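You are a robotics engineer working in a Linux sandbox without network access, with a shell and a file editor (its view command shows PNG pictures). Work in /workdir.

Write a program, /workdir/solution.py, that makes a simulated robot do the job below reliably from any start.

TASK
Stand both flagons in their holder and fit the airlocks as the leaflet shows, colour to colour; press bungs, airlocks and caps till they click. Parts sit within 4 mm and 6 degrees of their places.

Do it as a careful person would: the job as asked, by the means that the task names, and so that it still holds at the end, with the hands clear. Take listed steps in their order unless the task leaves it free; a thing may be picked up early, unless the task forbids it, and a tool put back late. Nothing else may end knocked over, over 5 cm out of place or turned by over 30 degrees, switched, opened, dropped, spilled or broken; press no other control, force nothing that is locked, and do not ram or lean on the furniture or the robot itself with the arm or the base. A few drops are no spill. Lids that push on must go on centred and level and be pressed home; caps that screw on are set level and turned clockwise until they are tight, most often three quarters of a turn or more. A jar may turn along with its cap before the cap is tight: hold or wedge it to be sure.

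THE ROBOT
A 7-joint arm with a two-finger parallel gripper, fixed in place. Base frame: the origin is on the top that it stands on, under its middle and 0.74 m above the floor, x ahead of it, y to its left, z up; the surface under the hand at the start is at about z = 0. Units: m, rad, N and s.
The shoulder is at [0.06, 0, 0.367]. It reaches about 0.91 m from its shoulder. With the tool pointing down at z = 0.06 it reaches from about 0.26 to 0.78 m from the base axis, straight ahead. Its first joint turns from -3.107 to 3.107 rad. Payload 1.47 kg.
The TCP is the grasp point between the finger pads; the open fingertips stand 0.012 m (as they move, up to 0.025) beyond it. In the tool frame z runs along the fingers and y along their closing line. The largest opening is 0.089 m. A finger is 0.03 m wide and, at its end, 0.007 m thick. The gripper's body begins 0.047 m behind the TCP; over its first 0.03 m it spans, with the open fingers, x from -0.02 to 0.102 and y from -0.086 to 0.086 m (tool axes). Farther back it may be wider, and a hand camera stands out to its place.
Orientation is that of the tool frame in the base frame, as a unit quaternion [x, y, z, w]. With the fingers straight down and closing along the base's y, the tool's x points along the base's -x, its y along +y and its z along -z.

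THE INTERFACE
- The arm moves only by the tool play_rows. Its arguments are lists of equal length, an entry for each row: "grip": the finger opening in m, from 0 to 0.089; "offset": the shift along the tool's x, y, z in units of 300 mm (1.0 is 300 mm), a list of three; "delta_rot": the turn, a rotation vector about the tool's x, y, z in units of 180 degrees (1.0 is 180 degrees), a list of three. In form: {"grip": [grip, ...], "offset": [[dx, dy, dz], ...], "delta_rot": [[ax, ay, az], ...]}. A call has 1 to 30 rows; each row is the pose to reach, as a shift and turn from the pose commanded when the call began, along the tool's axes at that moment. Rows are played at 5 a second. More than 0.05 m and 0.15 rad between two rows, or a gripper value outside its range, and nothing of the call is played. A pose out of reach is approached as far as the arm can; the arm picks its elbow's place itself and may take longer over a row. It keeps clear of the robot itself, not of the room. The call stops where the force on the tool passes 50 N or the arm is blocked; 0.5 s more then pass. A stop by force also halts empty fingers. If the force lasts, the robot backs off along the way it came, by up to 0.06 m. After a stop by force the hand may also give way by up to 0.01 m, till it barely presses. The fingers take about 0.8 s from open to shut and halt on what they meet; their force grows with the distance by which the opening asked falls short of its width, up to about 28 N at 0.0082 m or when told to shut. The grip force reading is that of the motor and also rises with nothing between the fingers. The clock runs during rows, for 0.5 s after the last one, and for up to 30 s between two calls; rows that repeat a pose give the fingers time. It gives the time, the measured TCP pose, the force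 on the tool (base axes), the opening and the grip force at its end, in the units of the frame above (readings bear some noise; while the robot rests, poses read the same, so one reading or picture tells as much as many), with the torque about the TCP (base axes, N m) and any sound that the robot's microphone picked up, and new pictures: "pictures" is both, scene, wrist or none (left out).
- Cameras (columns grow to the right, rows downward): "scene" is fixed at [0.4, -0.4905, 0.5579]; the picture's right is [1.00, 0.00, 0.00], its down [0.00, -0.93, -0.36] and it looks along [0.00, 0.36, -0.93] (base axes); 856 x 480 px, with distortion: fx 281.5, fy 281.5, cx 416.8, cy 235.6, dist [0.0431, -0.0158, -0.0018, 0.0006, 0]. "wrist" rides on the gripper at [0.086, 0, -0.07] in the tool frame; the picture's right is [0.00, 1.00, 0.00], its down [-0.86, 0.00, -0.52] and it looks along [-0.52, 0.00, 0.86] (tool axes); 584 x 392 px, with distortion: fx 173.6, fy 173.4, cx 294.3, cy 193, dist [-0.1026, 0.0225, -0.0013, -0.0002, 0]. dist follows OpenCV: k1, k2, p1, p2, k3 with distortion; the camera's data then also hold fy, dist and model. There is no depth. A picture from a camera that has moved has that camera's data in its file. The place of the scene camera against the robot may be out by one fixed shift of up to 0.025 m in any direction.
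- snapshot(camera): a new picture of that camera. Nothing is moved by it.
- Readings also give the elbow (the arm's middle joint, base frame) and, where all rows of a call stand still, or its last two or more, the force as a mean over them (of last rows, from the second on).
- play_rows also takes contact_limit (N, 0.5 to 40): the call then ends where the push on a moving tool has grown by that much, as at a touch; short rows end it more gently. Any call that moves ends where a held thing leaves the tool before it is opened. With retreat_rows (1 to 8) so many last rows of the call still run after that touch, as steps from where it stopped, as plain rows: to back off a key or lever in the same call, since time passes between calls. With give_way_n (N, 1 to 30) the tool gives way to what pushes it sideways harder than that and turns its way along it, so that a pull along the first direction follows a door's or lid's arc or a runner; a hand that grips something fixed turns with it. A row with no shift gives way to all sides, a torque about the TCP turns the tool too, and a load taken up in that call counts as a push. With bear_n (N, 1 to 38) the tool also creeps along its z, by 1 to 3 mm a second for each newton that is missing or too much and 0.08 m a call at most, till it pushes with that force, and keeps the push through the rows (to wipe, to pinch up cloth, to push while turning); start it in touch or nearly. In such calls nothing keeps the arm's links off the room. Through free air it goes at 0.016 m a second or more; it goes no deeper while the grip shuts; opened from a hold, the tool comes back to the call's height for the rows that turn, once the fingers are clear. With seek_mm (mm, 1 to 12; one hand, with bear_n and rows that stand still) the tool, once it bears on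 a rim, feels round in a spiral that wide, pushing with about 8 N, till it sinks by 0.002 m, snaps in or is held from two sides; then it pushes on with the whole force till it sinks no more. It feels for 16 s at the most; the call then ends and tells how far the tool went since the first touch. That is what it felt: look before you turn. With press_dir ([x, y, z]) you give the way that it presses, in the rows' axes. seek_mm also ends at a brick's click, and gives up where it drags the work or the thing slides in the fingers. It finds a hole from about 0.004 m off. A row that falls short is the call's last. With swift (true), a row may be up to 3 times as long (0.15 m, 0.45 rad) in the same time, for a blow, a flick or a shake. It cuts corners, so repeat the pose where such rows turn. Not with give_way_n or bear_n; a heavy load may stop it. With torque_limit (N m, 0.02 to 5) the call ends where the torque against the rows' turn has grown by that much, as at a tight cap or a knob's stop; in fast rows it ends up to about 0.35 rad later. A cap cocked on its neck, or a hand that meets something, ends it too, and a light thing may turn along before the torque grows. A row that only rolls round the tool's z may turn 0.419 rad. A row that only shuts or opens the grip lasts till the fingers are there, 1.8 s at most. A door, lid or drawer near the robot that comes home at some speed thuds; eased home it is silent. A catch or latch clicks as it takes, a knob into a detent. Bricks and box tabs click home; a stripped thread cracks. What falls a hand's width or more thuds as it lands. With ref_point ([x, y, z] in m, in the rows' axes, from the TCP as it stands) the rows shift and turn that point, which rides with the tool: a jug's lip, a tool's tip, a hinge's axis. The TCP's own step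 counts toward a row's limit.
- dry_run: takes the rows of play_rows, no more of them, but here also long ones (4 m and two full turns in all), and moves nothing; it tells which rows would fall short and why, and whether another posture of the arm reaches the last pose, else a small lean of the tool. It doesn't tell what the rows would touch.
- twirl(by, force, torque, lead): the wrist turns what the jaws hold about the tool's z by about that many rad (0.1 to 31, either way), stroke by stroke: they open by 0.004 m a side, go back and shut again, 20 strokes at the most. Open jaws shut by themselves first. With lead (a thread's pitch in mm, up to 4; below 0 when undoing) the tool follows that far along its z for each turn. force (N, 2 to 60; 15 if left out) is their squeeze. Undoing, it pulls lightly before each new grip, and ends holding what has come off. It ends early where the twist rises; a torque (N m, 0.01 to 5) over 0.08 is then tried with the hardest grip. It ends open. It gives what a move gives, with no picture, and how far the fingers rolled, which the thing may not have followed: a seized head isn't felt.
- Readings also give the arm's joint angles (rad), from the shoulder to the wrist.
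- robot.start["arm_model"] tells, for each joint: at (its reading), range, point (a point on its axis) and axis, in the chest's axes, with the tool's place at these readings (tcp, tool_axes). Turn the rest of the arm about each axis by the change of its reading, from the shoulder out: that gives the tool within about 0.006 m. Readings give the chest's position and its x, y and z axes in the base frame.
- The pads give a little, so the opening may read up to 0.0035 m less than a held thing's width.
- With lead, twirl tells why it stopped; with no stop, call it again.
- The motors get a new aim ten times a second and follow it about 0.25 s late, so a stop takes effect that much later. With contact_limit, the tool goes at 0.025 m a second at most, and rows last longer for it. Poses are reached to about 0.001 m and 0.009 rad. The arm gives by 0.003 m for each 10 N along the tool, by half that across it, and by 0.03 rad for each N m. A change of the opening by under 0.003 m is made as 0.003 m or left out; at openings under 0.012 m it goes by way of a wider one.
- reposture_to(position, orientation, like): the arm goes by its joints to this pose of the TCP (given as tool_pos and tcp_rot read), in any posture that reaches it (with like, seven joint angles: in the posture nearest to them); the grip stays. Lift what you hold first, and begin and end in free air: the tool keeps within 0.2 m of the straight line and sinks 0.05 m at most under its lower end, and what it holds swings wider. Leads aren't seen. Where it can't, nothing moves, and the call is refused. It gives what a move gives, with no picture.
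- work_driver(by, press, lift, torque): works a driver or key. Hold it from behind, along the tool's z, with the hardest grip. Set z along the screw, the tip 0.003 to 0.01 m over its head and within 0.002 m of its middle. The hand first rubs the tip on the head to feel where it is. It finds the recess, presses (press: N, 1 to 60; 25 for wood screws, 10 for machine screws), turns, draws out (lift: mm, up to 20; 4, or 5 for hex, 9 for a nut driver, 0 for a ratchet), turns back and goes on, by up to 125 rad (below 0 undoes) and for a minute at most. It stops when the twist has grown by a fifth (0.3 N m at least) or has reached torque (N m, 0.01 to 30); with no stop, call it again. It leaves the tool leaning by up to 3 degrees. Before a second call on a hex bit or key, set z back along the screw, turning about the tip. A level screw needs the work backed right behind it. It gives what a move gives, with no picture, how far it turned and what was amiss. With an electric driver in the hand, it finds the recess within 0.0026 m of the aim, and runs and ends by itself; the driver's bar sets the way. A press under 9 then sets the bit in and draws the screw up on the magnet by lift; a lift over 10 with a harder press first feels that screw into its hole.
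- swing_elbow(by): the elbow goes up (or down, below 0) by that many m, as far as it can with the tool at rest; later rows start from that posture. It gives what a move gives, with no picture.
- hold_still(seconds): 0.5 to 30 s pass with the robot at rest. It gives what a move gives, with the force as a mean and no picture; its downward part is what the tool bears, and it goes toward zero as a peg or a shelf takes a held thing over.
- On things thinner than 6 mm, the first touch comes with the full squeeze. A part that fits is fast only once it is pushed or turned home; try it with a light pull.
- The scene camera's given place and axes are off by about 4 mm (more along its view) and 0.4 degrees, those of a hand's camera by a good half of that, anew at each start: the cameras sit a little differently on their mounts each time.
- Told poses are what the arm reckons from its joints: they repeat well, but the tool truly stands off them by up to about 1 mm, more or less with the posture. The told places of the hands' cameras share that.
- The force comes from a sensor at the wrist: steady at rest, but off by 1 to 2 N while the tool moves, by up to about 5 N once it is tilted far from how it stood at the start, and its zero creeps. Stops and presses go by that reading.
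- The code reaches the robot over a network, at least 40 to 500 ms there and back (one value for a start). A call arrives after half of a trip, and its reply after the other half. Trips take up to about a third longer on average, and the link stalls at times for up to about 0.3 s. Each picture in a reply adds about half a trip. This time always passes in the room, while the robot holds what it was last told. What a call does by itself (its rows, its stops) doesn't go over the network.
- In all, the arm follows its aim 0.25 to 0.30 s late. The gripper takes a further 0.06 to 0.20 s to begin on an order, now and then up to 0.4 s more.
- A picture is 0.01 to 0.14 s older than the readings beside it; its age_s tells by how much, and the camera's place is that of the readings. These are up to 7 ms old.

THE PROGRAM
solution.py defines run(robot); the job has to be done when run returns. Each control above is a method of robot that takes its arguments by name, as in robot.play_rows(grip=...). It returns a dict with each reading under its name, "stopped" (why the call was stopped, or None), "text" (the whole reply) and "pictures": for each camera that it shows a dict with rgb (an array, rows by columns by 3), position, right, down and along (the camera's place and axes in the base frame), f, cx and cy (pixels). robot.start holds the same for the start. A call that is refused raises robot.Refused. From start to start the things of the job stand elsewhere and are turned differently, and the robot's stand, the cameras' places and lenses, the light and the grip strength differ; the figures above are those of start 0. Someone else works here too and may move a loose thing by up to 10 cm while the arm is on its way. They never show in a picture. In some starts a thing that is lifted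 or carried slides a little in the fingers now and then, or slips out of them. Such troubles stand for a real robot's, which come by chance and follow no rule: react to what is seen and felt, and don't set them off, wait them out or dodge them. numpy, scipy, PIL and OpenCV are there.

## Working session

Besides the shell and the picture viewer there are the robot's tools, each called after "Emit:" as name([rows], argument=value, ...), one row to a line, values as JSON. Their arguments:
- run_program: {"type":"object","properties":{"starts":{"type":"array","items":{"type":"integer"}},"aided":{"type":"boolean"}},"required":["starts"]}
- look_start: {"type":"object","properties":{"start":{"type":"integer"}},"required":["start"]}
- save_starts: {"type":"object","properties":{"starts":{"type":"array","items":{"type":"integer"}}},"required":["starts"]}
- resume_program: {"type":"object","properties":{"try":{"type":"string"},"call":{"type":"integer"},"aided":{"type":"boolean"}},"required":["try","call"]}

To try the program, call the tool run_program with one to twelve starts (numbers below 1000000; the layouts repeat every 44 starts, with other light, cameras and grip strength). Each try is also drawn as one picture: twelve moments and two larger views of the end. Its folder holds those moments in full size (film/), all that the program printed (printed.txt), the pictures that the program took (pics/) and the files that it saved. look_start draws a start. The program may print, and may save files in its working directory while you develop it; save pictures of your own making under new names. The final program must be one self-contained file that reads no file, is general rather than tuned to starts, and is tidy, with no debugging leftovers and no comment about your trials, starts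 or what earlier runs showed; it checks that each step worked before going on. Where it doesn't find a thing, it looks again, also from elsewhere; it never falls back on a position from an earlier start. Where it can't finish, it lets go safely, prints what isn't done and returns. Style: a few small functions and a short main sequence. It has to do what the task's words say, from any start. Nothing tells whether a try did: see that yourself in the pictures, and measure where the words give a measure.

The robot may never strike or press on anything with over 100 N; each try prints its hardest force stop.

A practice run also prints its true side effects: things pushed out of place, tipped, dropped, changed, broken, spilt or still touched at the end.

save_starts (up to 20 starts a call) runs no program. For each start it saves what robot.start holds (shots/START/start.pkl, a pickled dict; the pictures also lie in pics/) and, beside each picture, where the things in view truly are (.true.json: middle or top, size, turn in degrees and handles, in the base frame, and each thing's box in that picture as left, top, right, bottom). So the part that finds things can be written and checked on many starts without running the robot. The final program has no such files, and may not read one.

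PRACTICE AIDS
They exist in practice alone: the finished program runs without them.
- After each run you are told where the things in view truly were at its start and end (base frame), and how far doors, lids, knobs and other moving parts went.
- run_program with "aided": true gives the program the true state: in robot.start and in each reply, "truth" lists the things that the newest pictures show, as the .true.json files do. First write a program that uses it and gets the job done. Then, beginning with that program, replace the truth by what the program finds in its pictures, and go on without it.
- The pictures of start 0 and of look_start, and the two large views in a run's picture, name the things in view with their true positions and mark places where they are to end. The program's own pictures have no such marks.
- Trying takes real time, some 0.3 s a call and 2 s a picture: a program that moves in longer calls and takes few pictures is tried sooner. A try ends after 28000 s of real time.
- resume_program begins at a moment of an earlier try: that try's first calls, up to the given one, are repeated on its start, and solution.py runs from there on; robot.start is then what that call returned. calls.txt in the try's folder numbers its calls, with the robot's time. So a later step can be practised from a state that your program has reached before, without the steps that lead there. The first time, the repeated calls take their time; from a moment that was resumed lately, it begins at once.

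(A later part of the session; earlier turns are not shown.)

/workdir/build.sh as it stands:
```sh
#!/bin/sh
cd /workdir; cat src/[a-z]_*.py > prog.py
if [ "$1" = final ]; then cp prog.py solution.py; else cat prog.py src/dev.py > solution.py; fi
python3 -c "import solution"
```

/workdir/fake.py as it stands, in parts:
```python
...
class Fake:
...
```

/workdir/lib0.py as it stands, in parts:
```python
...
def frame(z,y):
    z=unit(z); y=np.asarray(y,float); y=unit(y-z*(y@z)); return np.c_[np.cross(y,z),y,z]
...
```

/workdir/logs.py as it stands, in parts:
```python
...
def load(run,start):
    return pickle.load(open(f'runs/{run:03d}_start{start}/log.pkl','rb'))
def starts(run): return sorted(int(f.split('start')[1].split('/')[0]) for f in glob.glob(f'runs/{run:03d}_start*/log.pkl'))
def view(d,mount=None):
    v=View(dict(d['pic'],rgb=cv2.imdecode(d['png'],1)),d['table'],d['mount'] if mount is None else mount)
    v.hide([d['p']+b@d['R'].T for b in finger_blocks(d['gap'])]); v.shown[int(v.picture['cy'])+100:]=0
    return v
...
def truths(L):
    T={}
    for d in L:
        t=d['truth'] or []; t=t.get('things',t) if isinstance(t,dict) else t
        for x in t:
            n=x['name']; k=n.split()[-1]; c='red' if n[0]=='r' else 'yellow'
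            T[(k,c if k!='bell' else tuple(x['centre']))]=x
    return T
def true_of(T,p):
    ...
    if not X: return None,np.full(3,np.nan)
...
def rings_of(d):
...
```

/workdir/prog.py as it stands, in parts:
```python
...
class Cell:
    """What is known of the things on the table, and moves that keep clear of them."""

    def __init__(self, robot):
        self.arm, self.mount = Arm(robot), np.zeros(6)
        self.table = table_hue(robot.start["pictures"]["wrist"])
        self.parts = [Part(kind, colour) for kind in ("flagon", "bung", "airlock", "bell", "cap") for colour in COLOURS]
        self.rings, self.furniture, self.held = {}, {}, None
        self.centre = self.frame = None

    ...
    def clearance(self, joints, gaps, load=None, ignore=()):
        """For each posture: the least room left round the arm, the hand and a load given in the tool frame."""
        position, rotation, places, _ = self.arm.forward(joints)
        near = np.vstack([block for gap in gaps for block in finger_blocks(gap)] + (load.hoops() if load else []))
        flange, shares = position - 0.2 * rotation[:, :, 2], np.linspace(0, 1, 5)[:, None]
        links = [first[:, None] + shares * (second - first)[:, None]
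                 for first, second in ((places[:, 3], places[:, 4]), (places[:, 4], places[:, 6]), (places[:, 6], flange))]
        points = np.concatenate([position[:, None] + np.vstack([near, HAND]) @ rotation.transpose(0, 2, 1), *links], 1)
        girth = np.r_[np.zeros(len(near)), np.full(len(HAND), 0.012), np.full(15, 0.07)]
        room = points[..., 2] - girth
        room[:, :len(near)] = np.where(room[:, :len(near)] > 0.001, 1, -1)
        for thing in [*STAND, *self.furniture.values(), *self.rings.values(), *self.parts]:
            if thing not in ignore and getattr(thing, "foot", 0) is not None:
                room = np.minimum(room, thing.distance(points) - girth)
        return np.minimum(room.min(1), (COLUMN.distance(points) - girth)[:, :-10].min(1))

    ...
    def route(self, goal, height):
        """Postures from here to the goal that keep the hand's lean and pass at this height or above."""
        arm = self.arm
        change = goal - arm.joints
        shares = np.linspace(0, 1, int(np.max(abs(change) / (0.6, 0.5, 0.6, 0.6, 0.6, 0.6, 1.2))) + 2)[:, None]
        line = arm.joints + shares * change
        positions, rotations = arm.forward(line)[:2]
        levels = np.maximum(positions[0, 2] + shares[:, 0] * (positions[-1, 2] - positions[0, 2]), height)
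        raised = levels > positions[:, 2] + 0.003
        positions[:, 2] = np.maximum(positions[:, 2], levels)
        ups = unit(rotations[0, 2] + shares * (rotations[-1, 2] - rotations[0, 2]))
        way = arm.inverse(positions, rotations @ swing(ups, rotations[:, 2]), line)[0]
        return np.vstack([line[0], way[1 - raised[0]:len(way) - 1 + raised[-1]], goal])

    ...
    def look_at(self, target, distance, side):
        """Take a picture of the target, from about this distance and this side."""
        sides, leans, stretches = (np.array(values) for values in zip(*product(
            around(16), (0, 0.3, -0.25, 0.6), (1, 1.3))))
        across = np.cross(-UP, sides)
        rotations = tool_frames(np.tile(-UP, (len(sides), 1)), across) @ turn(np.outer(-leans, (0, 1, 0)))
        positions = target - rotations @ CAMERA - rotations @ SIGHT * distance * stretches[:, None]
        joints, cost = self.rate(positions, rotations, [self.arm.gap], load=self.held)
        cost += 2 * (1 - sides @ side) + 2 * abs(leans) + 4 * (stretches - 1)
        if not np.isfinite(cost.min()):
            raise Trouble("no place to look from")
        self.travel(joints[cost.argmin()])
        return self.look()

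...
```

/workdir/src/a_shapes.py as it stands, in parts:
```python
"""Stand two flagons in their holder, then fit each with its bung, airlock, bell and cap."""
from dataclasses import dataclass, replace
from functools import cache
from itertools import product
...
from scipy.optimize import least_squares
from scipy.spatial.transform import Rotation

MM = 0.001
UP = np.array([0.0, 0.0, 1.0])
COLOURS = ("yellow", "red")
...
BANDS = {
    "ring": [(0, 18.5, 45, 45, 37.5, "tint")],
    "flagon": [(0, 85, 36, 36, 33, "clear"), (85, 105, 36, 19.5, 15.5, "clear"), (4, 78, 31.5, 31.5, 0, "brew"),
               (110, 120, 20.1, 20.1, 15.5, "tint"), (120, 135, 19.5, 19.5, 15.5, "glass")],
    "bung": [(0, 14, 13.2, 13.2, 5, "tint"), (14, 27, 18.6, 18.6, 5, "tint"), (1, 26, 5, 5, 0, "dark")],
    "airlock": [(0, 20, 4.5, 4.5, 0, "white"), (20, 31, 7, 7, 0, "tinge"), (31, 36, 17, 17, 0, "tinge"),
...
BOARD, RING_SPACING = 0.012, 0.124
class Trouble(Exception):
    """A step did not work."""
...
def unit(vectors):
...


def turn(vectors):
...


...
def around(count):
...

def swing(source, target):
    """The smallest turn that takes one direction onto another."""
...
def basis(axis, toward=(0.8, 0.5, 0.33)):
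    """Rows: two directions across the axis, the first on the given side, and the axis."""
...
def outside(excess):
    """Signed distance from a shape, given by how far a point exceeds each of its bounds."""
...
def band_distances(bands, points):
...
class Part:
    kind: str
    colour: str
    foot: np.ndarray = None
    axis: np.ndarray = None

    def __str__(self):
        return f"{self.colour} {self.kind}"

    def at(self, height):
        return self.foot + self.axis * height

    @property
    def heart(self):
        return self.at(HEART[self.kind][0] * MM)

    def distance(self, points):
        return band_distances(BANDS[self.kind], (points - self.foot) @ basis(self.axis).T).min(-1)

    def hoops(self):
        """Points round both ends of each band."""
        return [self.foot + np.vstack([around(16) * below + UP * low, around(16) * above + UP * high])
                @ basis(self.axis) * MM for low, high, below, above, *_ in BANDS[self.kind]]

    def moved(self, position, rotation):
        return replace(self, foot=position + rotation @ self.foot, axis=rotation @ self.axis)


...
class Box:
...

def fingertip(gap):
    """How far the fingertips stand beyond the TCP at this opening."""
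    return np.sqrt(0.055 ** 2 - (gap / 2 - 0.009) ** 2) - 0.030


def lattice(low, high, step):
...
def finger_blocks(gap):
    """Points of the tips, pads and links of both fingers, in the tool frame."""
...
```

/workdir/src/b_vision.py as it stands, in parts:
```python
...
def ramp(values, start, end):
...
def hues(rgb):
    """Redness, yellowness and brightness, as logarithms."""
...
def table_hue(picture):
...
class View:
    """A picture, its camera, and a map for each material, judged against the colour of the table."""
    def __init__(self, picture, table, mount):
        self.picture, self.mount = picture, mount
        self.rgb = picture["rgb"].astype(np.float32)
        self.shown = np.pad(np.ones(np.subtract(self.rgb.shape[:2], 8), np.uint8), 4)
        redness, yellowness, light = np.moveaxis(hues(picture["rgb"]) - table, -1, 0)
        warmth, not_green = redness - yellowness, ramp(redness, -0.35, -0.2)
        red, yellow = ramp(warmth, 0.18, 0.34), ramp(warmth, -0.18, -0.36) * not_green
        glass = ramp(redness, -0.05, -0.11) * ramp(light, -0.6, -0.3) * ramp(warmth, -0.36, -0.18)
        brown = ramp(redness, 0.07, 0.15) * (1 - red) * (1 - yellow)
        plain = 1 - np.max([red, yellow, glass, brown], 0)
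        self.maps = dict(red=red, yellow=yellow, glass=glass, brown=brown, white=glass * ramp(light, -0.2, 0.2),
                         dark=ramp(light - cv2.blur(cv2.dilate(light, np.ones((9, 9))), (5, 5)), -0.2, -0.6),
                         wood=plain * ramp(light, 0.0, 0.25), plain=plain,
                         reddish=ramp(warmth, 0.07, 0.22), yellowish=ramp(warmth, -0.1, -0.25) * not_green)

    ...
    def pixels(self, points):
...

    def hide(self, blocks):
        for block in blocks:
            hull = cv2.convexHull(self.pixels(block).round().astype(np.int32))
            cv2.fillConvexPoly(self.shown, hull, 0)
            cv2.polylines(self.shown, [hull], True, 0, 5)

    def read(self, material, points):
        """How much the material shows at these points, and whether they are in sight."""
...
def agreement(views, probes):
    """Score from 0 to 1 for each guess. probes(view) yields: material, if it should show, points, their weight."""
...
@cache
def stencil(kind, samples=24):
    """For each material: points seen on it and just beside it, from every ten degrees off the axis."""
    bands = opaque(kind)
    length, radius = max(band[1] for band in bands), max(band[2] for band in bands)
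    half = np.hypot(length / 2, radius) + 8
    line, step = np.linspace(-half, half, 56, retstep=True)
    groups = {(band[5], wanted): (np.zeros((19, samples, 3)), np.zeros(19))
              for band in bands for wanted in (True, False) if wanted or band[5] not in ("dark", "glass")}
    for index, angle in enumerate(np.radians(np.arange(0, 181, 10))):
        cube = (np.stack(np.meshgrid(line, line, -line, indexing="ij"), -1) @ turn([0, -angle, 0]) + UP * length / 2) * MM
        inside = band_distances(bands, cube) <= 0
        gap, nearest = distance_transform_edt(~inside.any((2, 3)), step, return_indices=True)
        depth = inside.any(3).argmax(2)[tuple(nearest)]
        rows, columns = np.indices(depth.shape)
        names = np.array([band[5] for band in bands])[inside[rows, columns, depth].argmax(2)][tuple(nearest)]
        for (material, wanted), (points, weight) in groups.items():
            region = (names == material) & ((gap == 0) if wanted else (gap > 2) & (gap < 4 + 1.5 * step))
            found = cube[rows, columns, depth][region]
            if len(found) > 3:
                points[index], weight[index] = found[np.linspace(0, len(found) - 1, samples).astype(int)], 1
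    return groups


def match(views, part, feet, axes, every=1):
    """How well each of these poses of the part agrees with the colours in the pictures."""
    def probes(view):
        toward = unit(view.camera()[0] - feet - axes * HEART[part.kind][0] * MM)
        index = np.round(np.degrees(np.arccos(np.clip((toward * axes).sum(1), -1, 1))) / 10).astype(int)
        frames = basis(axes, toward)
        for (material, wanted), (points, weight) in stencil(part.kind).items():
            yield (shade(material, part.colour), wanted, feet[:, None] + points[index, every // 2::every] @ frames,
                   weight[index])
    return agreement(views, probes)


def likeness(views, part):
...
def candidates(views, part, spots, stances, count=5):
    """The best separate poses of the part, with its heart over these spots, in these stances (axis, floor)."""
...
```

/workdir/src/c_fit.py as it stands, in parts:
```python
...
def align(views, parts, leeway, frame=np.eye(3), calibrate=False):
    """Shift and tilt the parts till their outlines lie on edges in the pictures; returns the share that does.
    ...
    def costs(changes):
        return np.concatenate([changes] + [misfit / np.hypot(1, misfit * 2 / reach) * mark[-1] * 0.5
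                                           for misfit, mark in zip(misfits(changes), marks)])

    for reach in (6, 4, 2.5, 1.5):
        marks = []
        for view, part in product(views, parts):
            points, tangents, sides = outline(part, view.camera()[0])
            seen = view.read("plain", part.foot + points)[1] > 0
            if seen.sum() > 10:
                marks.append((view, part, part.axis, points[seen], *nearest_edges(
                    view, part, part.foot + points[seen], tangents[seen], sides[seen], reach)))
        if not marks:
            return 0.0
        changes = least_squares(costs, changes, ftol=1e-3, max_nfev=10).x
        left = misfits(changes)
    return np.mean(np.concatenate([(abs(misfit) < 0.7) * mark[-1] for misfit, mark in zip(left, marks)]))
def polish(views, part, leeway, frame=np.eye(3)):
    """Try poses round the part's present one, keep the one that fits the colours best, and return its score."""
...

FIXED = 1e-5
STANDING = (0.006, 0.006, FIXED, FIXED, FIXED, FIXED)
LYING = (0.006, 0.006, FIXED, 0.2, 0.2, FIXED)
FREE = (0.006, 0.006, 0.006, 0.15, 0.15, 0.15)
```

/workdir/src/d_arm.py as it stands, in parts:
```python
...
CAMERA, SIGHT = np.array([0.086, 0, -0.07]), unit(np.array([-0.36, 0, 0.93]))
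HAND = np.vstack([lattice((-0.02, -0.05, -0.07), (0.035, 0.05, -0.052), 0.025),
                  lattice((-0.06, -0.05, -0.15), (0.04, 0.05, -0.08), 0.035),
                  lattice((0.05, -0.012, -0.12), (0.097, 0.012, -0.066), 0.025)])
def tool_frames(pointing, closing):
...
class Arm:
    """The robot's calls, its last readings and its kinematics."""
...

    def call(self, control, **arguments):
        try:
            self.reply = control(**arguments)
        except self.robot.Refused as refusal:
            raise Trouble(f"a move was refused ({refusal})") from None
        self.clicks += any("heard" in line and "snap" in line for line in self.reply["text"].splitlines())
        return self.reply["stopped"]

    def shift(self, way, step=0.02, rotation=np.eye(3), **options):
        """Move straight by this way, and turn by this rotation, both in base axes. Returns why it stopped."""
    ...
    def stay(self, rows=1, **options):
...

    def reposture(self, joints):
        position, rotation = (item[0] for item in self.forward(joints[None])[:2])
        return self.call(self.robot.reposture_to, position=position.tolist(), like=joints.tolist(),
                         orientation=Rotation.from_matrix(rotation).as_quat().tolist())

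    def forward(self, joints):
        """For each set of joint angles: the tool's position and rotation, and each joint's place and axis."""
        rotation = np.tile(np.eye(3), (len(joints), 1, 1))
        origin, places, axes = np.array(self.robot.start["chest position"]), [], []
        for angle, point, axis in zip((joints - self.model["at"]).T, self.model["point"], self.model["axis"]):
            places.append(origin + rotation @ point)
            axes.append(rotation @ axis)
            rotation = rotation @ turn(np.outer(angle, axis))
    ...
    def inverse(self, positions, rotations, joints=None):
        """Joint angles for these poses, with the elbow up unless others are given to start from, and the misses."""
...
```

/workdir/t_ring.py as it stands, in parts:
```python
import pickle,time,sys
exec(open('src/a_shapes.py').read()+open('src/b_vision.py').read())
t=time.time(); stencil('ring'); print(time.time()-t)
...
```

View /workdir/v/a.jpg

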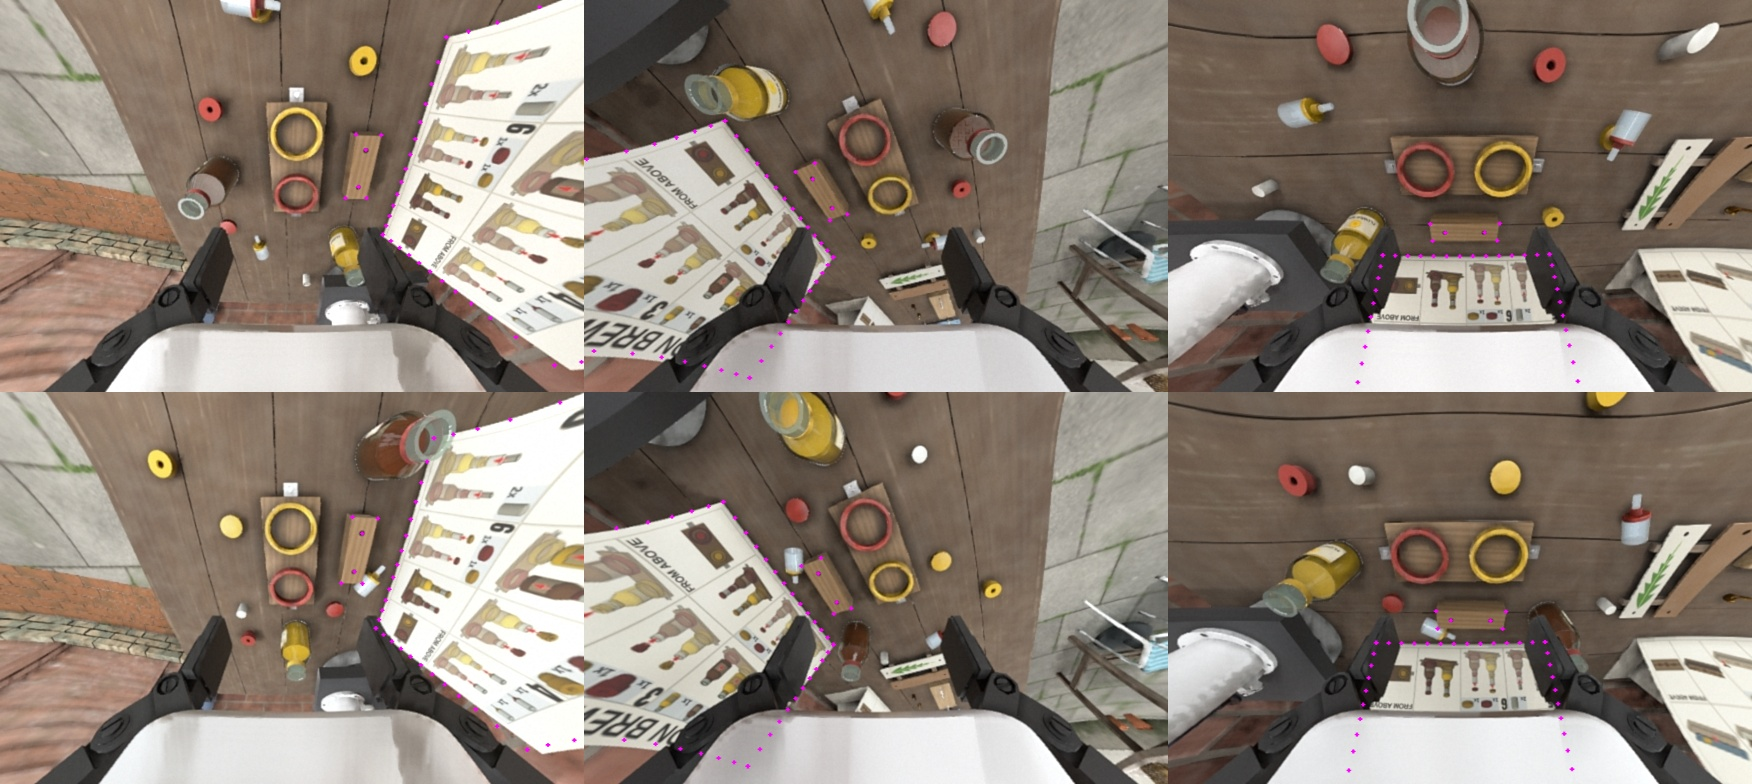

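```bash
cd /workdir
python3 - <<'EOF'
a=open('src/a_shapes.py').read()
a=a.replace('''from dataclasses import dataclass, replace
''','''from copy import copy
from dataclasses import dataclass, replace
''')
a=a.replace('''from scipy.spatial.transform''','''from scipy.spatial import KDTree
from scipy.spatial.transform''')
a=a.replace('''    def distance(self, points):
        return band_distances(BANDS[self.kind], (points - self.foot) @ basis(self.axis).T).min(-1)
''','''    @property
    def top(self):
        return self.at(max(band[1] for band in BANDS[self.kind]) * MM)

    def distance(self, points):
        return band_distances(BANDS[self.kind], (points - self.foot) @ basis(self.axis).T).min(-1)
''')
a=a.replace('''def fingertip(gap):''','''class Clutter:
    """Low things of unknown shape, which cover these spots of the table."""

    def __init__(self, spots):
        self.tree = KDTree(spots[:, :2])

    def distance(self, points):
        return outside(np.stack([self.tree.query(points[..., :2])[0] - 0.004, points[..., 2] - 0.018], -1))


def fingertip(gap):''')
open('src/a_shapes.py','w').write(a)

b=open('src/b_vision.py').read()
b=b.replace('''    def hide(self, blocks):
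        for block in blocks:
            hull = cv2.convexHull(self.pixels(block).round().astype(np.int32))
            cv2.fillConvexPoly(self.shown, hull, 0)
            cv2.polylines(self.shown, [hull], True, 0, 5)
''','''    def without(self, blocks):
        """The same view with whatever these blocks of points cover left out."""
        view = copy(self)
        view.shown = self.shown.copy()
        for block in blocks:
            hull = cv2.convexHull(self.pixels(block).round().astype(np.int32))
            cv2.fillConvexPoly(view.shown, hull, 0)
            cv2.polylines(view.shown, [hull], True, 0, 5)
        return view
''')
b=b.replace('''@cache
def stencil''','''def showing(views, material, points):
    return agreement(views, lambda view: [(material, True, points[:, None], 1)])


def best_pose(views, probes, spots, angles):
    """Score, spot and turn with which the probes (material, if it should show, points) fit the pictures best."""
    best = 0, None, None
    for rotation in turn(np.outer(angles, UP)) if len(spots) else ():
        scores = agreement(views, lambda view: [(material, wanted, spots[:, None] + points @ rotation.T, 1)
                                                for material, wanted, points in probes])
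        if scores.max() > best[0]:
            best = scores.max(), spots[scores.argmax()], rotation
    return best


@cache
def stencil''')
open('src/b_vision.py','w').write(b)

c=open('src/c_fit.py').read()
c=c.replace('''FIXED = 1e-5
STANDING = (0.006, 0.006, FIXED, FIXED, FIXED, FIXED)
LYING = (0.006, 0.006, FIXED, 0.2, 0.2, FIXED)
FREE = (0.006, 0.006, 0.006, 0.15, 0.15, 0.15)
''','''FIXED = 1e-5
STANDING = (0.006, 0.006, FIXED, FIXED, FIXED, FIXED)
FREE = (0.006, 0.006, 0.004, 0.15, 0.15, 0.15)
SURE = 0.25


def refine(views, part, leeway=None, frame=np.eye(3)):
    """Bring the part's pose into line with the pictures, and tell from 0 to 1 how well they show it there."""
    leeway = leeway or (STANDING if abs(part.axis[2]) > 0.9999 else FREE)
    polish(views, part, leeway, frame)
    return align(views, [part], leeway, frame) * likeness(views, part)
''')
open('src/c_fit.py','w').write(c)
l=open('logs.py').read()
l=l.replace("v.hide([d['p']+b@d['R'].T for b in finger_blocks(d['gap'])]);","v=v.without([d['p']+b@d['R'].T for b in finger_blocks(d['gap'])]);")
open('logs.py','w').write(l)
EOF
cat > src/e_cell.py <<'EOF'
# ---------------------------------------------------------------- the workplace

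STAND = [Box(np.array([-0.0075, 0.055, 0.08]), np.eye(3), (0.15, 0.18, 0.022)),
         Box(np.array([0.0, 0.0, 0.03]), np.eye(3), (0.13, 0.11, 0.03)),
         Box(np.array([-0.11, 0.18, 0.6]), np.eye(3), (0.04, 0.04, 0.6))]
COLUMN = Box(np.array([0.06, 0.0, 0.25]), np.eye(3), (0.07, 0.07, 0.2))
# Height of each part's foot when it is home, and of the mouth that it has to enter. In the leaflet's order.
SEAT = {"flagon": BOARD, "bung": 0.133, "airlock": 0.140, "bell": 0.180, "cap": 0.206}
MOUTH = {"flagon": 0.031, "bung": 0.147, "airlock": 0.160, "bell": 0.214, "cap": 0.214}


class Cell:
    """What is known of the things on the table, and moves that keep clear of them."""

    def __init__(self, robot):
        self.arm, self.mount = Arm(robot), np.zeros(6)
        self.table = table_hue(robot.start["pictures"]["wrist"])
        self.parts = [Part(kind, colour) for kind in SEAT for colour in COLOURS]
        self.rings, self.furniture, self.done, self.overview = {}, {}, [], []
        self.centre = self.frame = self.held = None
        self.luck, self.setbacks = np.random.default_rng(0), 0

    def spots(self, along, back, step):
        """A grid on the table between bounds counted from the holder: towards the red ring, and towards the leaflet."""
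        return self.centre + lattice(*np.c_[np.transpose([along, back]), (0, 0)], step) @ self.frame.T

    def others(self, part):
        return [other for other in self.parts if other is not part and other.foot is not None]

    def stack(self, colour):
        return [self.rings[colour]] + [part for part in self.done if part.colour == colour]

    def seat(self, part):
        """The part where it belongs, on what has been put together so far."""
        base = [below for below in self.stack(part.colour) if below.kind not in ("bell", part.kind)][-1]
        return replace(part, foot=base.top * (1, 1, 0) + UP * SEAT[part.kind], axis=UP)

    def look(self):
        arm = self.arm
        arm.stay(pictures="wrist")
        view = View(arm.reply["pictures"]["wrist"], self.table, self.mount)
        view.shown[int(view.picture["cy"]) + 100:] = 0
        return view.without([arm.position + block @ arm.rotation.T for block in finger_blocks(arm.gap)])

    def clearance(self, joints, gaps, load=None, ignore=(), extra=()):
        """For each posture: the least room left round the arm, the hand and a load given in the tool frame."""
        position, rotation, places, _ = self.arm.forward(joints)
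        near = np.vstack([block for gap in gaps for block in finger_blocks(gap)] + (load.hoops() if load else []))
        flange, shares = position - 0.2 * rotation[:, :, 2], np.linspace(0, 1, 5)[:, None]
        links = [first[:, None] + shares * (second - first)[:, None]
                 for first, second in ((places[:, 3], places[:, 4]), (places[:, 4], places[:, 6]), (places[:, 6], flange))]
        points = np.concatenate([position[:, None] + np.vstack([near, HAND]) @ rotation.transpose(0, 2, 1), *links], 1)
        girth = np.tile(np.r_[np.zeros(len(near)), np.full(len(HAND), 0.012), np.full(15, 0.07)], (len(joints), 1))
        room = points[..., 2] - girth
        room[:, :len(near)] = np.where(room[:, :len(near)] > 0.0005, 1, -1)
        for thing in [*STAND, *self.furniture.values(), *self.rings.values(), *self.others(None), *extra]:
            if thing not in ignore:
                close = np.linalg.norm(points - thing.heart, axis=2) < 0.15 + girth if isinstance(thing, Part) else ...
                room[close] = np.minimum(room[close], thing.distance(points[close]) - girth[close])
        return np.minimum(room.min(1), (COLUMN.distance(points) - girth)[:, :-10].min(1))

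    def rate(self, positions, rotations, gaps, heights=(0,), **options):
        """A cost for each pose and those at these heights over it, which grows near obstacles and the joints' limits.

        Returns the joint angles at the last height, and the costs."""
        arm, worst = self.arm, np.zeros(len(positions))
        for height in heights:
            joints, miss = arm.inverse(positions + UP * height, rotations)
            slack = np.minimum(joints - arm.low, arm.high - joints).min(1)
            room, alive = np.zeros(len(joints)), (miss < 0.001) & (slack > 0.1) & np.isfinite(worst)
            if alive.any():
                room[alive] = self.clearance(joints[alive], gaps, **options)
            cost = 12 * ramp(room, 0.025, 0) ** 3 + 4 * ramp(slack, 0.7, 0) ** 2
            worst = np.maximum(worst, np.where(room > 0.001, cost, np.inf))
        return joints, worst + 0.2 * abs(joints - arm.joints).max(1) + self.setbacks * self.luck.random(len(worst))

    def route(self, goal, height):
        """Postures from here to the goal that keep the hand's lean and pass at this height or above."""
        arm = self.arm
        change = goal - arm.joints
        shares = np.linspace(0, 1, int(np.max(abs(change) / (0.6, 0.5, 0.6, 0.6, 0.6, 0.6, 1.2))) + 2)[:, None]
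        line = arm.joints + shares * change
        positions, rotations = arm.forward(line)[:2]
        levels = np.maximum(positions[0, 2] + shares[:, 0] * (positions[-1, 2] - positions[0, 2]), height)
        raised = levels > positions[:, 2] + 0.003
        positions[:, 2] = np.maximum(positions[:, 2], levels)
        ups = unit(rotations[0, 2] + shares * (rotations[-1, 2] - rotations[0, 2]))
        way = arm.inverse(positions, rotations @ swing(ups, rotations[:, 2]), line)[0]
        return np.vstack([line[0], way[1 - raised[0]:len(way) - 1 + raised[-1]], goal])

    def clear_route(self, goal):
        """The lowest way to this posture that is clear, if there is one."""
        gaps, ways = [self.arm.gap], []
        needed = min(0.03, self.clearance(np.array([self.arm.joints, goal]), gaps, self.held).min() - 0.002)
        for height in (0, 0.1, 0.16, 0.22, 0.28, 0.34, 0.4, 0.47, 0.55):
            way = self.route(goal, height)
            passed = np.vstack([np.linspace(first, second, 8)[1:] for first, second in zip(way, way[1:])])
            ways.append((self.clearance(passed, gaps, self.held).min(), way[1:]))
            if ways[-1][0] >= needed:
                break
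        room, way = max(ways, key=lambda entry: entry[0])
        return way if room >= min(needed, 0.005) else None

    def travel(self, joints, cost):
        """Go to the cheapest of these postures that the arm can get to, and tell which one that is."""
        for index in np.argsort(cost)[:min(6, np.isfinite(cost).sum())]:
            way = self.clear_route(joints[index])
            if way is not None and all(self.arm.reposture(step) for step in way):
                return index
        raise Trouble("there is no clear way for the arm")

    def look_at(self, target, distance, side):
        """Take a picture of the target, from about this distance and this side."""
        sides, leans, stretches = (np.array(values) for values in zip(*product(
            around(16), (0, 0.3, -0.25, 0.6), (1, 1.3))))
        across = np.cross(-UP, sides)
        rotations = tool_frames(np.tile(-UP, (len(sides), 1)), across) @ turn(np.outer(-leans, (0, 1, 0)))
        positions = target - rotations @ CAMERA - rotations @ SIGHT * distance * stretches[:, None]
        joints, cost = self.rate(positions, rotations, [self.arm.gap], load=self.held)
        self.travel(joints, cost + 2 * (1 - sides @ side) + 2 * abs(leans) + 4 * (stretches - 1))
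        return self.look()

    def set_holder(self, yellow, red):
        self.rings = {"yellow": yellow, "red": red}
        self.centre, along = (yellow.foot + red.foot) / 2 * (1, 1, 0), unit(red.foot - yellow.foot)
        self.frame = np.column_stack([along, np.cross(UP, along), UP])
        self.furniture.update(board=Box(self.centre, self.frame, (0.122, 0.05, BOARD)),
                              wall=Box(self.centre + 0.94 * self.frame[:, 1], self.frame, (2, 0.5, 2)),
                              leaflet=leaflet_box(self.centre + 0.19 * self.frame[:, 1], self.frame, 0.9))


EOF
cat > src/f_find.py <<'EOF'
# ---------------------------------------------------------------- finding things

LEANING = turn([-0.45, 0, 0])


def leaflet_box(foot, rotation, half_width):
    return Box(foot + rotation @ LEANING @ (0, 0.05, 0.1), rotation @ LEANING, (half_width, 0.05, 0.205))


def ring_pair(view):
    """The yellow and the red ring, if the picture shows them at the right distance from each other."""
    spots = lattice((-0.4, -0.8, 0), (0.9, 0.8, 0), 0.005)
    found = [candidates([view], Part("ring", colour), spots, [(UP, BOARD)]) for colour in COLOURS]
    pairs = [(min(likeness([view], ring) for ring in pair), pair) for pair in product(*found)
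             if abs(np.linalg.norm(pair[0].foot - pair[1].foot) - RING_SPACING) < 0.012]
    score, pair = max(pairs, key=lambda entry: entry[0], default=(0, None))
    return pair if score > 0.62 else None


def find_holder(cell):
    """Rise clear of everything and find the holder, from higher up or with the fixed camera if need be."""
    arm, fixed = cell.arm, cell.arm.robot.start["pictures"]["scene"]
    for height in (0.38, 0.48, 0.58):
        arm.shift(UP * max(height - arm.position[2], 0), 0.04)
        if pair := ring_pair(cell.look()) or height > 0.4 and ring_pair(View(fixed, table_hue(fixed), np.zeros(6))):
            return cell.set_holder(*pair)
    raise Trouble("the holder is not in sight")


def look_round(cell, sights):
    """Pictures from as many of these sights (target, distance, side) as the arm can get to."""
    views = []
    for sight in sights:
        with suppress(Trouble):
            views.append(cell.look_at(*sight))
    if len(views) < 2:
        raise Trouble("the arm cannot look round")
    return views


def overview(cell):
    along, back = cell.frame.T[:2]
    return look_round(cell, [(cell.centre + along * shift, distance, side) for shift, distance, side in (
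        (0.22, 0.4, back), (0.22, 0.36, -back), (0, 0.3, -back), (-0.22, 0.36, -back),
        (0, 0.36, -along), (-0.22, 0.4, back), (0, 0.3, back), (0, 0.36, along))])


def calibrate(cell, views):
    """Find how the camera sits on its mount, and just where the rings are."""
    rings = list(cell.rings.values())
    for ring in rings:
        polish(views, ring, STANDING)
    if align(views, rings, STANDING, calibrate=True) < 0.3:
        raise Trouble("the rings do not show clearly")
    cell.set_holder(*rings)


def find_leaflets(cell, views):
    """Put the leaflets that are seen in the place of the wide margin kept from them so far."""
    def border(margin):
        return np.vstack([lattice((-0.2, 0, margin), (0.2, 0, margin), 0.04),
                          lattice((margin - 0.21, 0, 0.02), (0.21 - margin, 0, 0.14), 1)]) @ LEANING.T

    spots = cell.spots((-0.85, 0.5), (0.12, 0.34), 0.005)
    spots = spots[showing(views, "white", spots + 0.008 * UP) - showing(views, "white", spots - 0.012 * UP) > 0.4]
    angles = np.arctan2(cell.frame[1, 0], cell.frame[0, 0]) + np.linspace(-0.24, 0.24, 17)
    for name in ("leaflet", "next leaflet"):
        score, foot, rotation = best_pose(views, [("white", True, border(0.007)), ("white", False, border(-0.007))],
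                                          spots, angles)
        if score > 0.7:
            cell.furniture[name] = leaflet_box(foot, rotation, 0.215)
            spots = spots[np.linalg.norm(spots - foot, axis=1) > 0.42]


def find_clutter(cell, views):
    """Note the wooden block, and whatever else lies pale on the table and is no part."""
    spots = cell.spots((-0.6, 0.5), (-0.3, 0.25), 0.005)
    holes = np.array([[-0.038, 0, 0], [0.038, 0, 0]])
    top = lattice((-0.058, -0.016, 0), (0.058, 0.016, 0), 0.04)
    tops = spots[showing(views, "wood", spots + 0.034 * UP) > 0.35] + 0.034 * UP
    score, middle, rotation = best_pose(views, [("dark", True, holes), ("wood", True, top),
                                                ("wood", False, top * (1.4, 2.2, 1))], tops, np.arange(0, np.pi, 0.1))
    if score > 0.5:
        cell.furniture["block"] = Box(middle * (1, 1, 0), rotation, (0.066, 0.024, 0.034))
    pale = spots[showing(views, "white", spots + 0.012 * UP) > 0.5] + 0.012 * UP
    for part in cell.others(None):
        pale = pale[part.distance(pale) > 0.018]
    cell.furniture["clutter"] = Clutter(pale)


def stances(kind):
    """How such a part may rest, as axis and floor: the usual ways, then the others."""
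    lying = [(axis, floor) for axis in around(16) for floor in (0, 0.014, 0.03)]
    if kind == "airlock":
        return lying + [(UP, 0.013)], [(UP, 0), (-UP, 0), (-UP, BOARD)]
    return [(UP, 0)], lying + [(UP, BOARD), (UP, 0.034), (-UP, 0), (-UP, BOARD), (-UP, 0.034)]


def locate(cell, part, views, spots):
    """Set the part's pose to the best one that the pictures show over these spots, and tell if there is one."""
    others = cell.others(part)
    views = [view.without([np.vstack(other.hoops()) for other in others]) for view in views]
    for group in stances(part.kind):
        guesses = [guess for guess in candidates(views, part, spots, group, 8)
                   if all(np.linalg.norm(other.heart - guess.heart) > 0.02 for other in others)][:3]
        scores = [refine(views, guess) for guess in guesses]
        if max(scores, default=0) > SURE:
            best = guesses[np.argmax(scores)]
            part.foot, part.axis = best.foot, best.axis
            return True
    return False


def take_stock(cell, views):
    """Find the loose parts, the big ones first."""
    cell.overview = views
    loose = sorted(set(cell.parts) - set(cell.done), key=lambda part: (-len(BANDS[part.kind]), part.kind, part.colour))
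    for part in loose:
        part.foot = None
    for part in loose:
        locate(cell, part, views, cell.spots((-0.55, 0.55), (-0.32, 0.28), 0.006))


def survey(cell):
    find_holder(cell)
    views = overview(cell)
    calibrate(cell, views)
    find_leaflets(cell, views)
    take_stock(cell, views)
    find_clutter(cell, views)


def search(cell, part):
    """Look for the part round where it was last, then all over the table."""
    if part.foot is not None:
        last = part.heart * (1, 1, 0)
        views = look_round(cell, [(last, 0.3, side) for side in around(3)])
        if locate(cell, part, views, last + lattice((-0.16, -0.16, 0), (0.16, 0.16, 0), 0.005)):
            return
    take_stock(cell, overview(cell))
    if part.foot is None:
        raise Trouble(f"the {part} is not in sight")


EOF
sed -i 's/^from copy import copy/from contextlib import suppress\nfrom copy import copy/' src/a_shapes.py
python3 - <<'EOF'
d=open('/workdir/src/d_arm.py').read()
d=d.replace('''    def call(self, control, **arguments):
        try:
            self.reply = control(**arguments)
        except self.robot.Refused as refusal:
            raise Trouble(f"a move was refused ({refusal})") from None
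''','''    def call(self, control, **arguments):
        self.reply = control(**arguments)
''')
d=d.replace('''    def reposture(self, joints):
        position, rotation = (item[0] for item in self.forward(joints[None])[:2])
        return self.call(self.robot.reposture_to, position=position.tolist(), like=joints.tolist(),
                         orientation=Rotation.from_matrix(rotation).as_quat().tolist())
''','''    def reposture(self, joints):
        """Go to these joint angles, and tell if the robot was willing to."""
        position, rotation = (item[0] for item in self.forward(joints[None])[:2])
        try:
            stopped = self.call(self.robot.reposture_to, position=position.tolist(), like=joints.tolist(),
                                orientation=Rotation.from_matrix(rotation).as_quat().tolist())
        except self.robot.Refused:
            return False
        if stopped:
            raise Trouble(f"the arm was stopped on its way ({stopped})")
        return True
''')
open('/workdir/src/d_arm.py','w').write(d)
EOF
./build.sh; cat > t_inv.py <<'EOF'
from logs import *
import time,sys,prog
from fake import Fake
def make_cell(run,s,first=0,last=9):
    L=load(run,s); r=Fake(s%44); cell=Cell(r); r.arm=cell.arm; cell.table=L[0]['table']
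    V=[view(d,cell.mount) for d in L[first:last]]
    cell.set_holder(*rings_of(L[last-1] if last<=len(L) else L[-1])); calibrate(cell,V)
    return L,cell,V
if __name__=='__main__':
  bp=prog.best_pose
  def bp2(*a):
    r=bp(*a); print('%.2f'%r[0],end=' '); return r
  prog.best_pose=bp2
  for s in starts(20):
    L,cell,V=make_cell(20,s); T=truths(L); t=[time.time()]; print(s,end=': ')
    find_leaflets(cell,V); t.append(time.time()); take_stock(cell,V); t.append(time.time()); find_clutter(cell,V); t.append(time.time())
    print(np.diff(t).round(0),' '.join('-' if p.foot is None else '%.0f'%np.linalg.norm(true_of(T,p)[1]) for p in cell.parts),end=' ')
    for k,x in T.items():
        if k[0]=='block' and 'block' in cell.furniture: b=cell.furniture['block']; print('block',(1e3*(b.centre-x['centre'])[:2]).round(),round((np.degrees(np.arctan2(b.rotation[1,0],b.rotation[0,0]))-x['yaw']+90)%180-90),end=' ')
    for n in ('leaflet','next leaflet'):
        if n in cell.furniture: print(((cell.furniture[n].centre-cell.centre)@cell.frame)[:2],end=' ')
    print(cell.furniture['clutter'].tree.n)
    cell.overview=[]; cell.arm=None; pickle.dump(cell,open(f'v/cell{s}.pkl','wb'))
EOF
python3 t_inv.py
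```

```text
0: 0.97 0.93 0.64 [ 1. 31.  1.] 2 - 1 1 1 1 1 2 - 1 block [-15.   1.] -21 [-0.005  0.326] [-0.67   0.321] 987
2: 0.92 0.84 0.96 [ 0. 26.  7.] 1 - 1 1 2 1 2 1 2 1 block [-0.  1.] 2 [-0.013  0.301] [-0.665  0.321] 1502
7: 0.97 0.88 0.63 [ 0. 29.  0.] 1 - 2 2 2 - 2 1 1 2 block [ 493. -316.] 12 [0.042 0.326] [-0.66   0.321] 1197
9: 0.90 0.84 0.93 [ 0. 24.  5.] 1 - 1 1 1 1 0 2 1 1 block [1. 0.] 2 [-0.047  0.311] [-0.66   0.321] 1392
13: 0.97 0.92 0.60 [ 1. 22.  0.] 1 1 1 1 1 1 0 1 1 1 block [ 136. -543.] 21 [0.038 0.306] [-0.67   0.321] 1221
15: 0.98 0.90 0.68 [ 0. 26.  1.] 2 - 2 3 2 2 2 3 2 2 block [-116.  585.] -27 [0.119 0.296] [-0.675  0.326] 1237
22: 0.88 0.78 0.90 [ 0. 26.  5.] 1 - 2 2 1 2 1 2 2 2 block [1. 0.] -3 [-0.     0.321] [-0.66   0.321] 1219
23: 0.97 0.91 0.93 [ 0. 26.  1.] 3 - 2 3 2 2 0 2 2 2 block [-0. -2.] -3 [0.097 0.306] [-0.675  0.326] 1426
24: 0.92 0.81 0.97 [ 0. 27.  7.] 1 - 2 1 2 1 2 2 1 2 block [-3. -1.] -2 [-0.051  0.306] [-0.665  0.321] 1584
25: 0.97 0.92 0.93 [ 0. 23.  1.] 1 - 2 2 1 2 2 2 2 2 block [-1. -1.] -2 [0.028 0.331] [-0.665  0.321] 1030
27: 0.98 0.90 0.60 [ 0. 22.  0.] 1 1 1 1 1 1 1 1 1 1 block [ 120. -596.] -27 [-0.     0.321] [-0.675  0.326] 903
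42: 0.93 0.91 0.61 [ 0. 20.  0.] 2 1 1 1 1 2 1 1 2 2 block [ 474. -275.] -3 [-0.665  0.321] [-0.025  0.336] 1217
```

```bash
cd /workdir && cat > t_dbg.py <<'EOF'
from t_inv import *
for s in starts(20):
    L,cell,V=make_cell(20,s); T=truths(L)
    b=[x for k,x in T.items() if k[0]=='block'][0]; c=np.array(b['centre'])*[1,1,0]+UP*.034
    H=[];H0=[]
    for v in V:
        if v.read('plain',c)[1]:
            h=hues(v.picture['rgb'])-cell.table; u,w=v.pixels(c).round().astype(int); H.append(h[w-1:w+2,u-1:u+2].mean((0,1)))
            P=cell.spots((-.3,.3),(-.2,.2),.02); P=P[v.read('plain',P)[1]>0]; u,w=v.pixels(P).round().astype(int).T; H0.append(np.median(h[w,u],0))
    o=[]
    for col in COLOURS:
        x=T[('flagon',col)]; p=Part('flagon',col,np.array(x['centre'])*[1,1,0],UP); polish(V,p,STANDING); o+=[align(V,[p],STANDING),likeness(V,p)]
    print(s,np.median(H,0).round(2),np.std(H,0).round(2),np.median(H0,0).round(2),np.round(o,2))
EOF
python3 t_dbg.py
```

```text
0 [0.06 0.14 0.05] [0.02 0.04 0.12] [ 0.    0.01 -0.2 ] [0.55 0.78 0.3  0.64]
2 [0.06 0.14 0.4 ] [0.02 0.05 0.12] [0.01 0.02 0.11] [0.46 0.77 0.32 0.62]
7 [0.05 0.1  0.08] [0.05 0.09 0.12] [ 0.01  0.02 -0.16] [0.49 0.77 0.29 0.72]
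9 [0.06 0.15 0.34] [0.02 0.04 0.08] [0.01 0.03 0.1 ] [0.43 0.77 0.31 0.73]
13 [0.06 0.13 0.05] [0.02 0.04 0.1 ] [ 0.01  0.02 -0.21] [0.54 0.78 0.35 0.72]
15 [0.07 0.15 0.09] [0.01 0.02 0.06] [ 0.02  0.03 -0.21] [0.56 0.78 0.34 0.67]
22 [0.01 0.14 0.29] [0.02 0.05 0.17] [-0.03  0.02  0.03] [0.53 0.78 0.31 0.68]
23 [0.05 0.12 0.17] [0.01 0.03 0.06] [ 0.    0.01 -0.07] [0.46 0.76 0.34 0.65]
24 [0.03 0.11 0.38] [0.02 0.04 0.12] [-0.01  0.01  0.15] [0.55 0.77 0.35 0.67]
25 [0.06 0.13 0.18] [0.02 0.04 0.06] [ 0.01  0.03 -0.03] [0.51 0.8  0.33 0.66]
27 [ 0.06  0.15 -0.03] [0.02 0.04 0.14] [ 0.01  0.02 -0.27] [0.57 0.81 0.35 0.72]
42 [0.06 0.14 0.05] [0.01 0.03 0.13] [ 0.    0.01 -0.23] [0.61 0.78 0.39 0.71]
```

```bash
cd /workdir && python3 - <<'EOF'
b=open('src/b_vision.py').read()
b=b.replace('''        plain = 1 - np.max([red, yellow, glass, brown], 0)
''','')
b=b.replace('''wood=plain * ramp(light, 0.0, 0.25), plain=plain,''','''wood=ramp(yellowness, 0.05, 0.12) * (1 - yellow),''')
open('src/b_vision.py','w').write(b)
c=open('src/c_fit.py').read()
c=c.replace('''view.read("plain", part.foot + points)[1] > 0''','''view.read("dark", part.foot + points)[1] > 0''')
c=c.replace('''    return align(views, [part], leeway, frame) * likeness(views, part)
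''','''    return align(views, [part], leeway, frame) * likeness(views, part) / (0.6 if part.kind == "flagon" else 1)
''')
open('src/c_fit.py','w').write(c)
EOF
./build.sh; cat > t_dbg.py <<'EOF'
from t_inv import *
rf=prog.refine
def rf2(views,part,*a):
    r=rf(views,part,*a); print('%s%s %.2f(%.0f)'%(part.colour[0],part.kind[:2],r,np.linalg.norm(true_of(T,part)[1])),end=' '); return r
prog.refine=rf2
for s in (0,7,13,15):
    L,cell,V=make_cell(20,s); T=truths(L); take_stock(cell,V); print('\n')
EOF
python3 t_dbg.py
```

```text
rfl 0.32(1) rfl 0.32(1) rfl 0.32(1) yfl 0.71(2) yfl 0.71(2) yfl 0.71(2) rai 0.62(1) rai 0.07(446) rai 0.03(533) yai 0.64(1) yai 0.12(417) yai 0.09(545) rbu 0.72(1) rbu 0.06(206) rbu 0.07(197) ybu 0.73(1) ybu 0.08(172) ybu 0.07(126) rbe 0.52(2) rbe 0.26(427) rbe 0.48(1) ybe 0.26(427) ybe 0.48(1) ybe 0.10(306) rca 0.79(1) rca 0.05(203) rca 0.03(166) yca 0.05(156) yca 0.05(204) yca 0.04(224) yca 0.16(222) yca 0.17(188) yca 0.19(154) 

rfl 0.35(1) rfl 0.03(32) rfl 0.35(1) yfl 0.63(1) yfl 0.64(1) yfl 0.64(1) rai 0.23(1) rai 0.11(170) rai 0.06(162) rai 0.06(14) rai 0.06(164) rai 0.05(75) yai 0.12(312) yai 0.37(2) yai 0.07(248) rbu 0.47(2) rbu 0.08(133) rbu 0.13(117) ybu 0.67(2) ybu 0.10(236) ybu 0.10(205) rbe 0.73(1) rbe 0.49(2) rbe 0.24(153) ybe 0.49(2) ybe 0.24(153) ybe 0.13(331) rca 0.74(2) rca 0.05(170) rca 0.05(117) yca 0.61(1) yca 0.04(177) yca 0.04(154) 

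rfl 0.42(1) rfl 0.42(1) rfl 0.42(1) yfl 0.71(1) yfl 0.71(1) yfl 0.70(1) rai 0.38(1) rai 0.06(278) rai 0.06(286) yai 0.54(1) yai 0.11(234) yai 0.15(241) rbu 0.74(1) rbu 0.06(109) rbu 0.07(93) ybu 0.71(1) ybu 0.09(136) ybu 0.10(162) rbe 0.65(1) rbe 0.56(0) rbe 0.23(350) ybe 0.56(0) ybe 0.23(350) ybe 0.10(109) rca 0.74(1) rca 0.05(193) rca 0.05(175) yca 0.72(1) yca 0.05(131) yca 0.05(171) 

rfl 0.03(739) rfl 0.38(2) rfl 0.02(718) yfl 0.73(2) yfl 0.73(2) yfl 0.73(2) rai 0.68(2) rai 0.07(447) rai 0.07(453) yai 0.43(2) yai 0.09(203) yai 0.07(236) rbu 0.73(3) rbu 0.07(139) rbu 0.10(188) ybu 0.73(2) ybu 0.11(156) ybu 0.10(135) rbe 0.75(3) rbe 0.73(2) rbe 0.22(65) ybe 0.73(2) ybe 0.22(65) ybe 0.12(339) rca 0.76(2) rca 0.04(196) rca 0.04(136) yca 0.72(2) yca 0.04(172) yca 0.04(217) 
```

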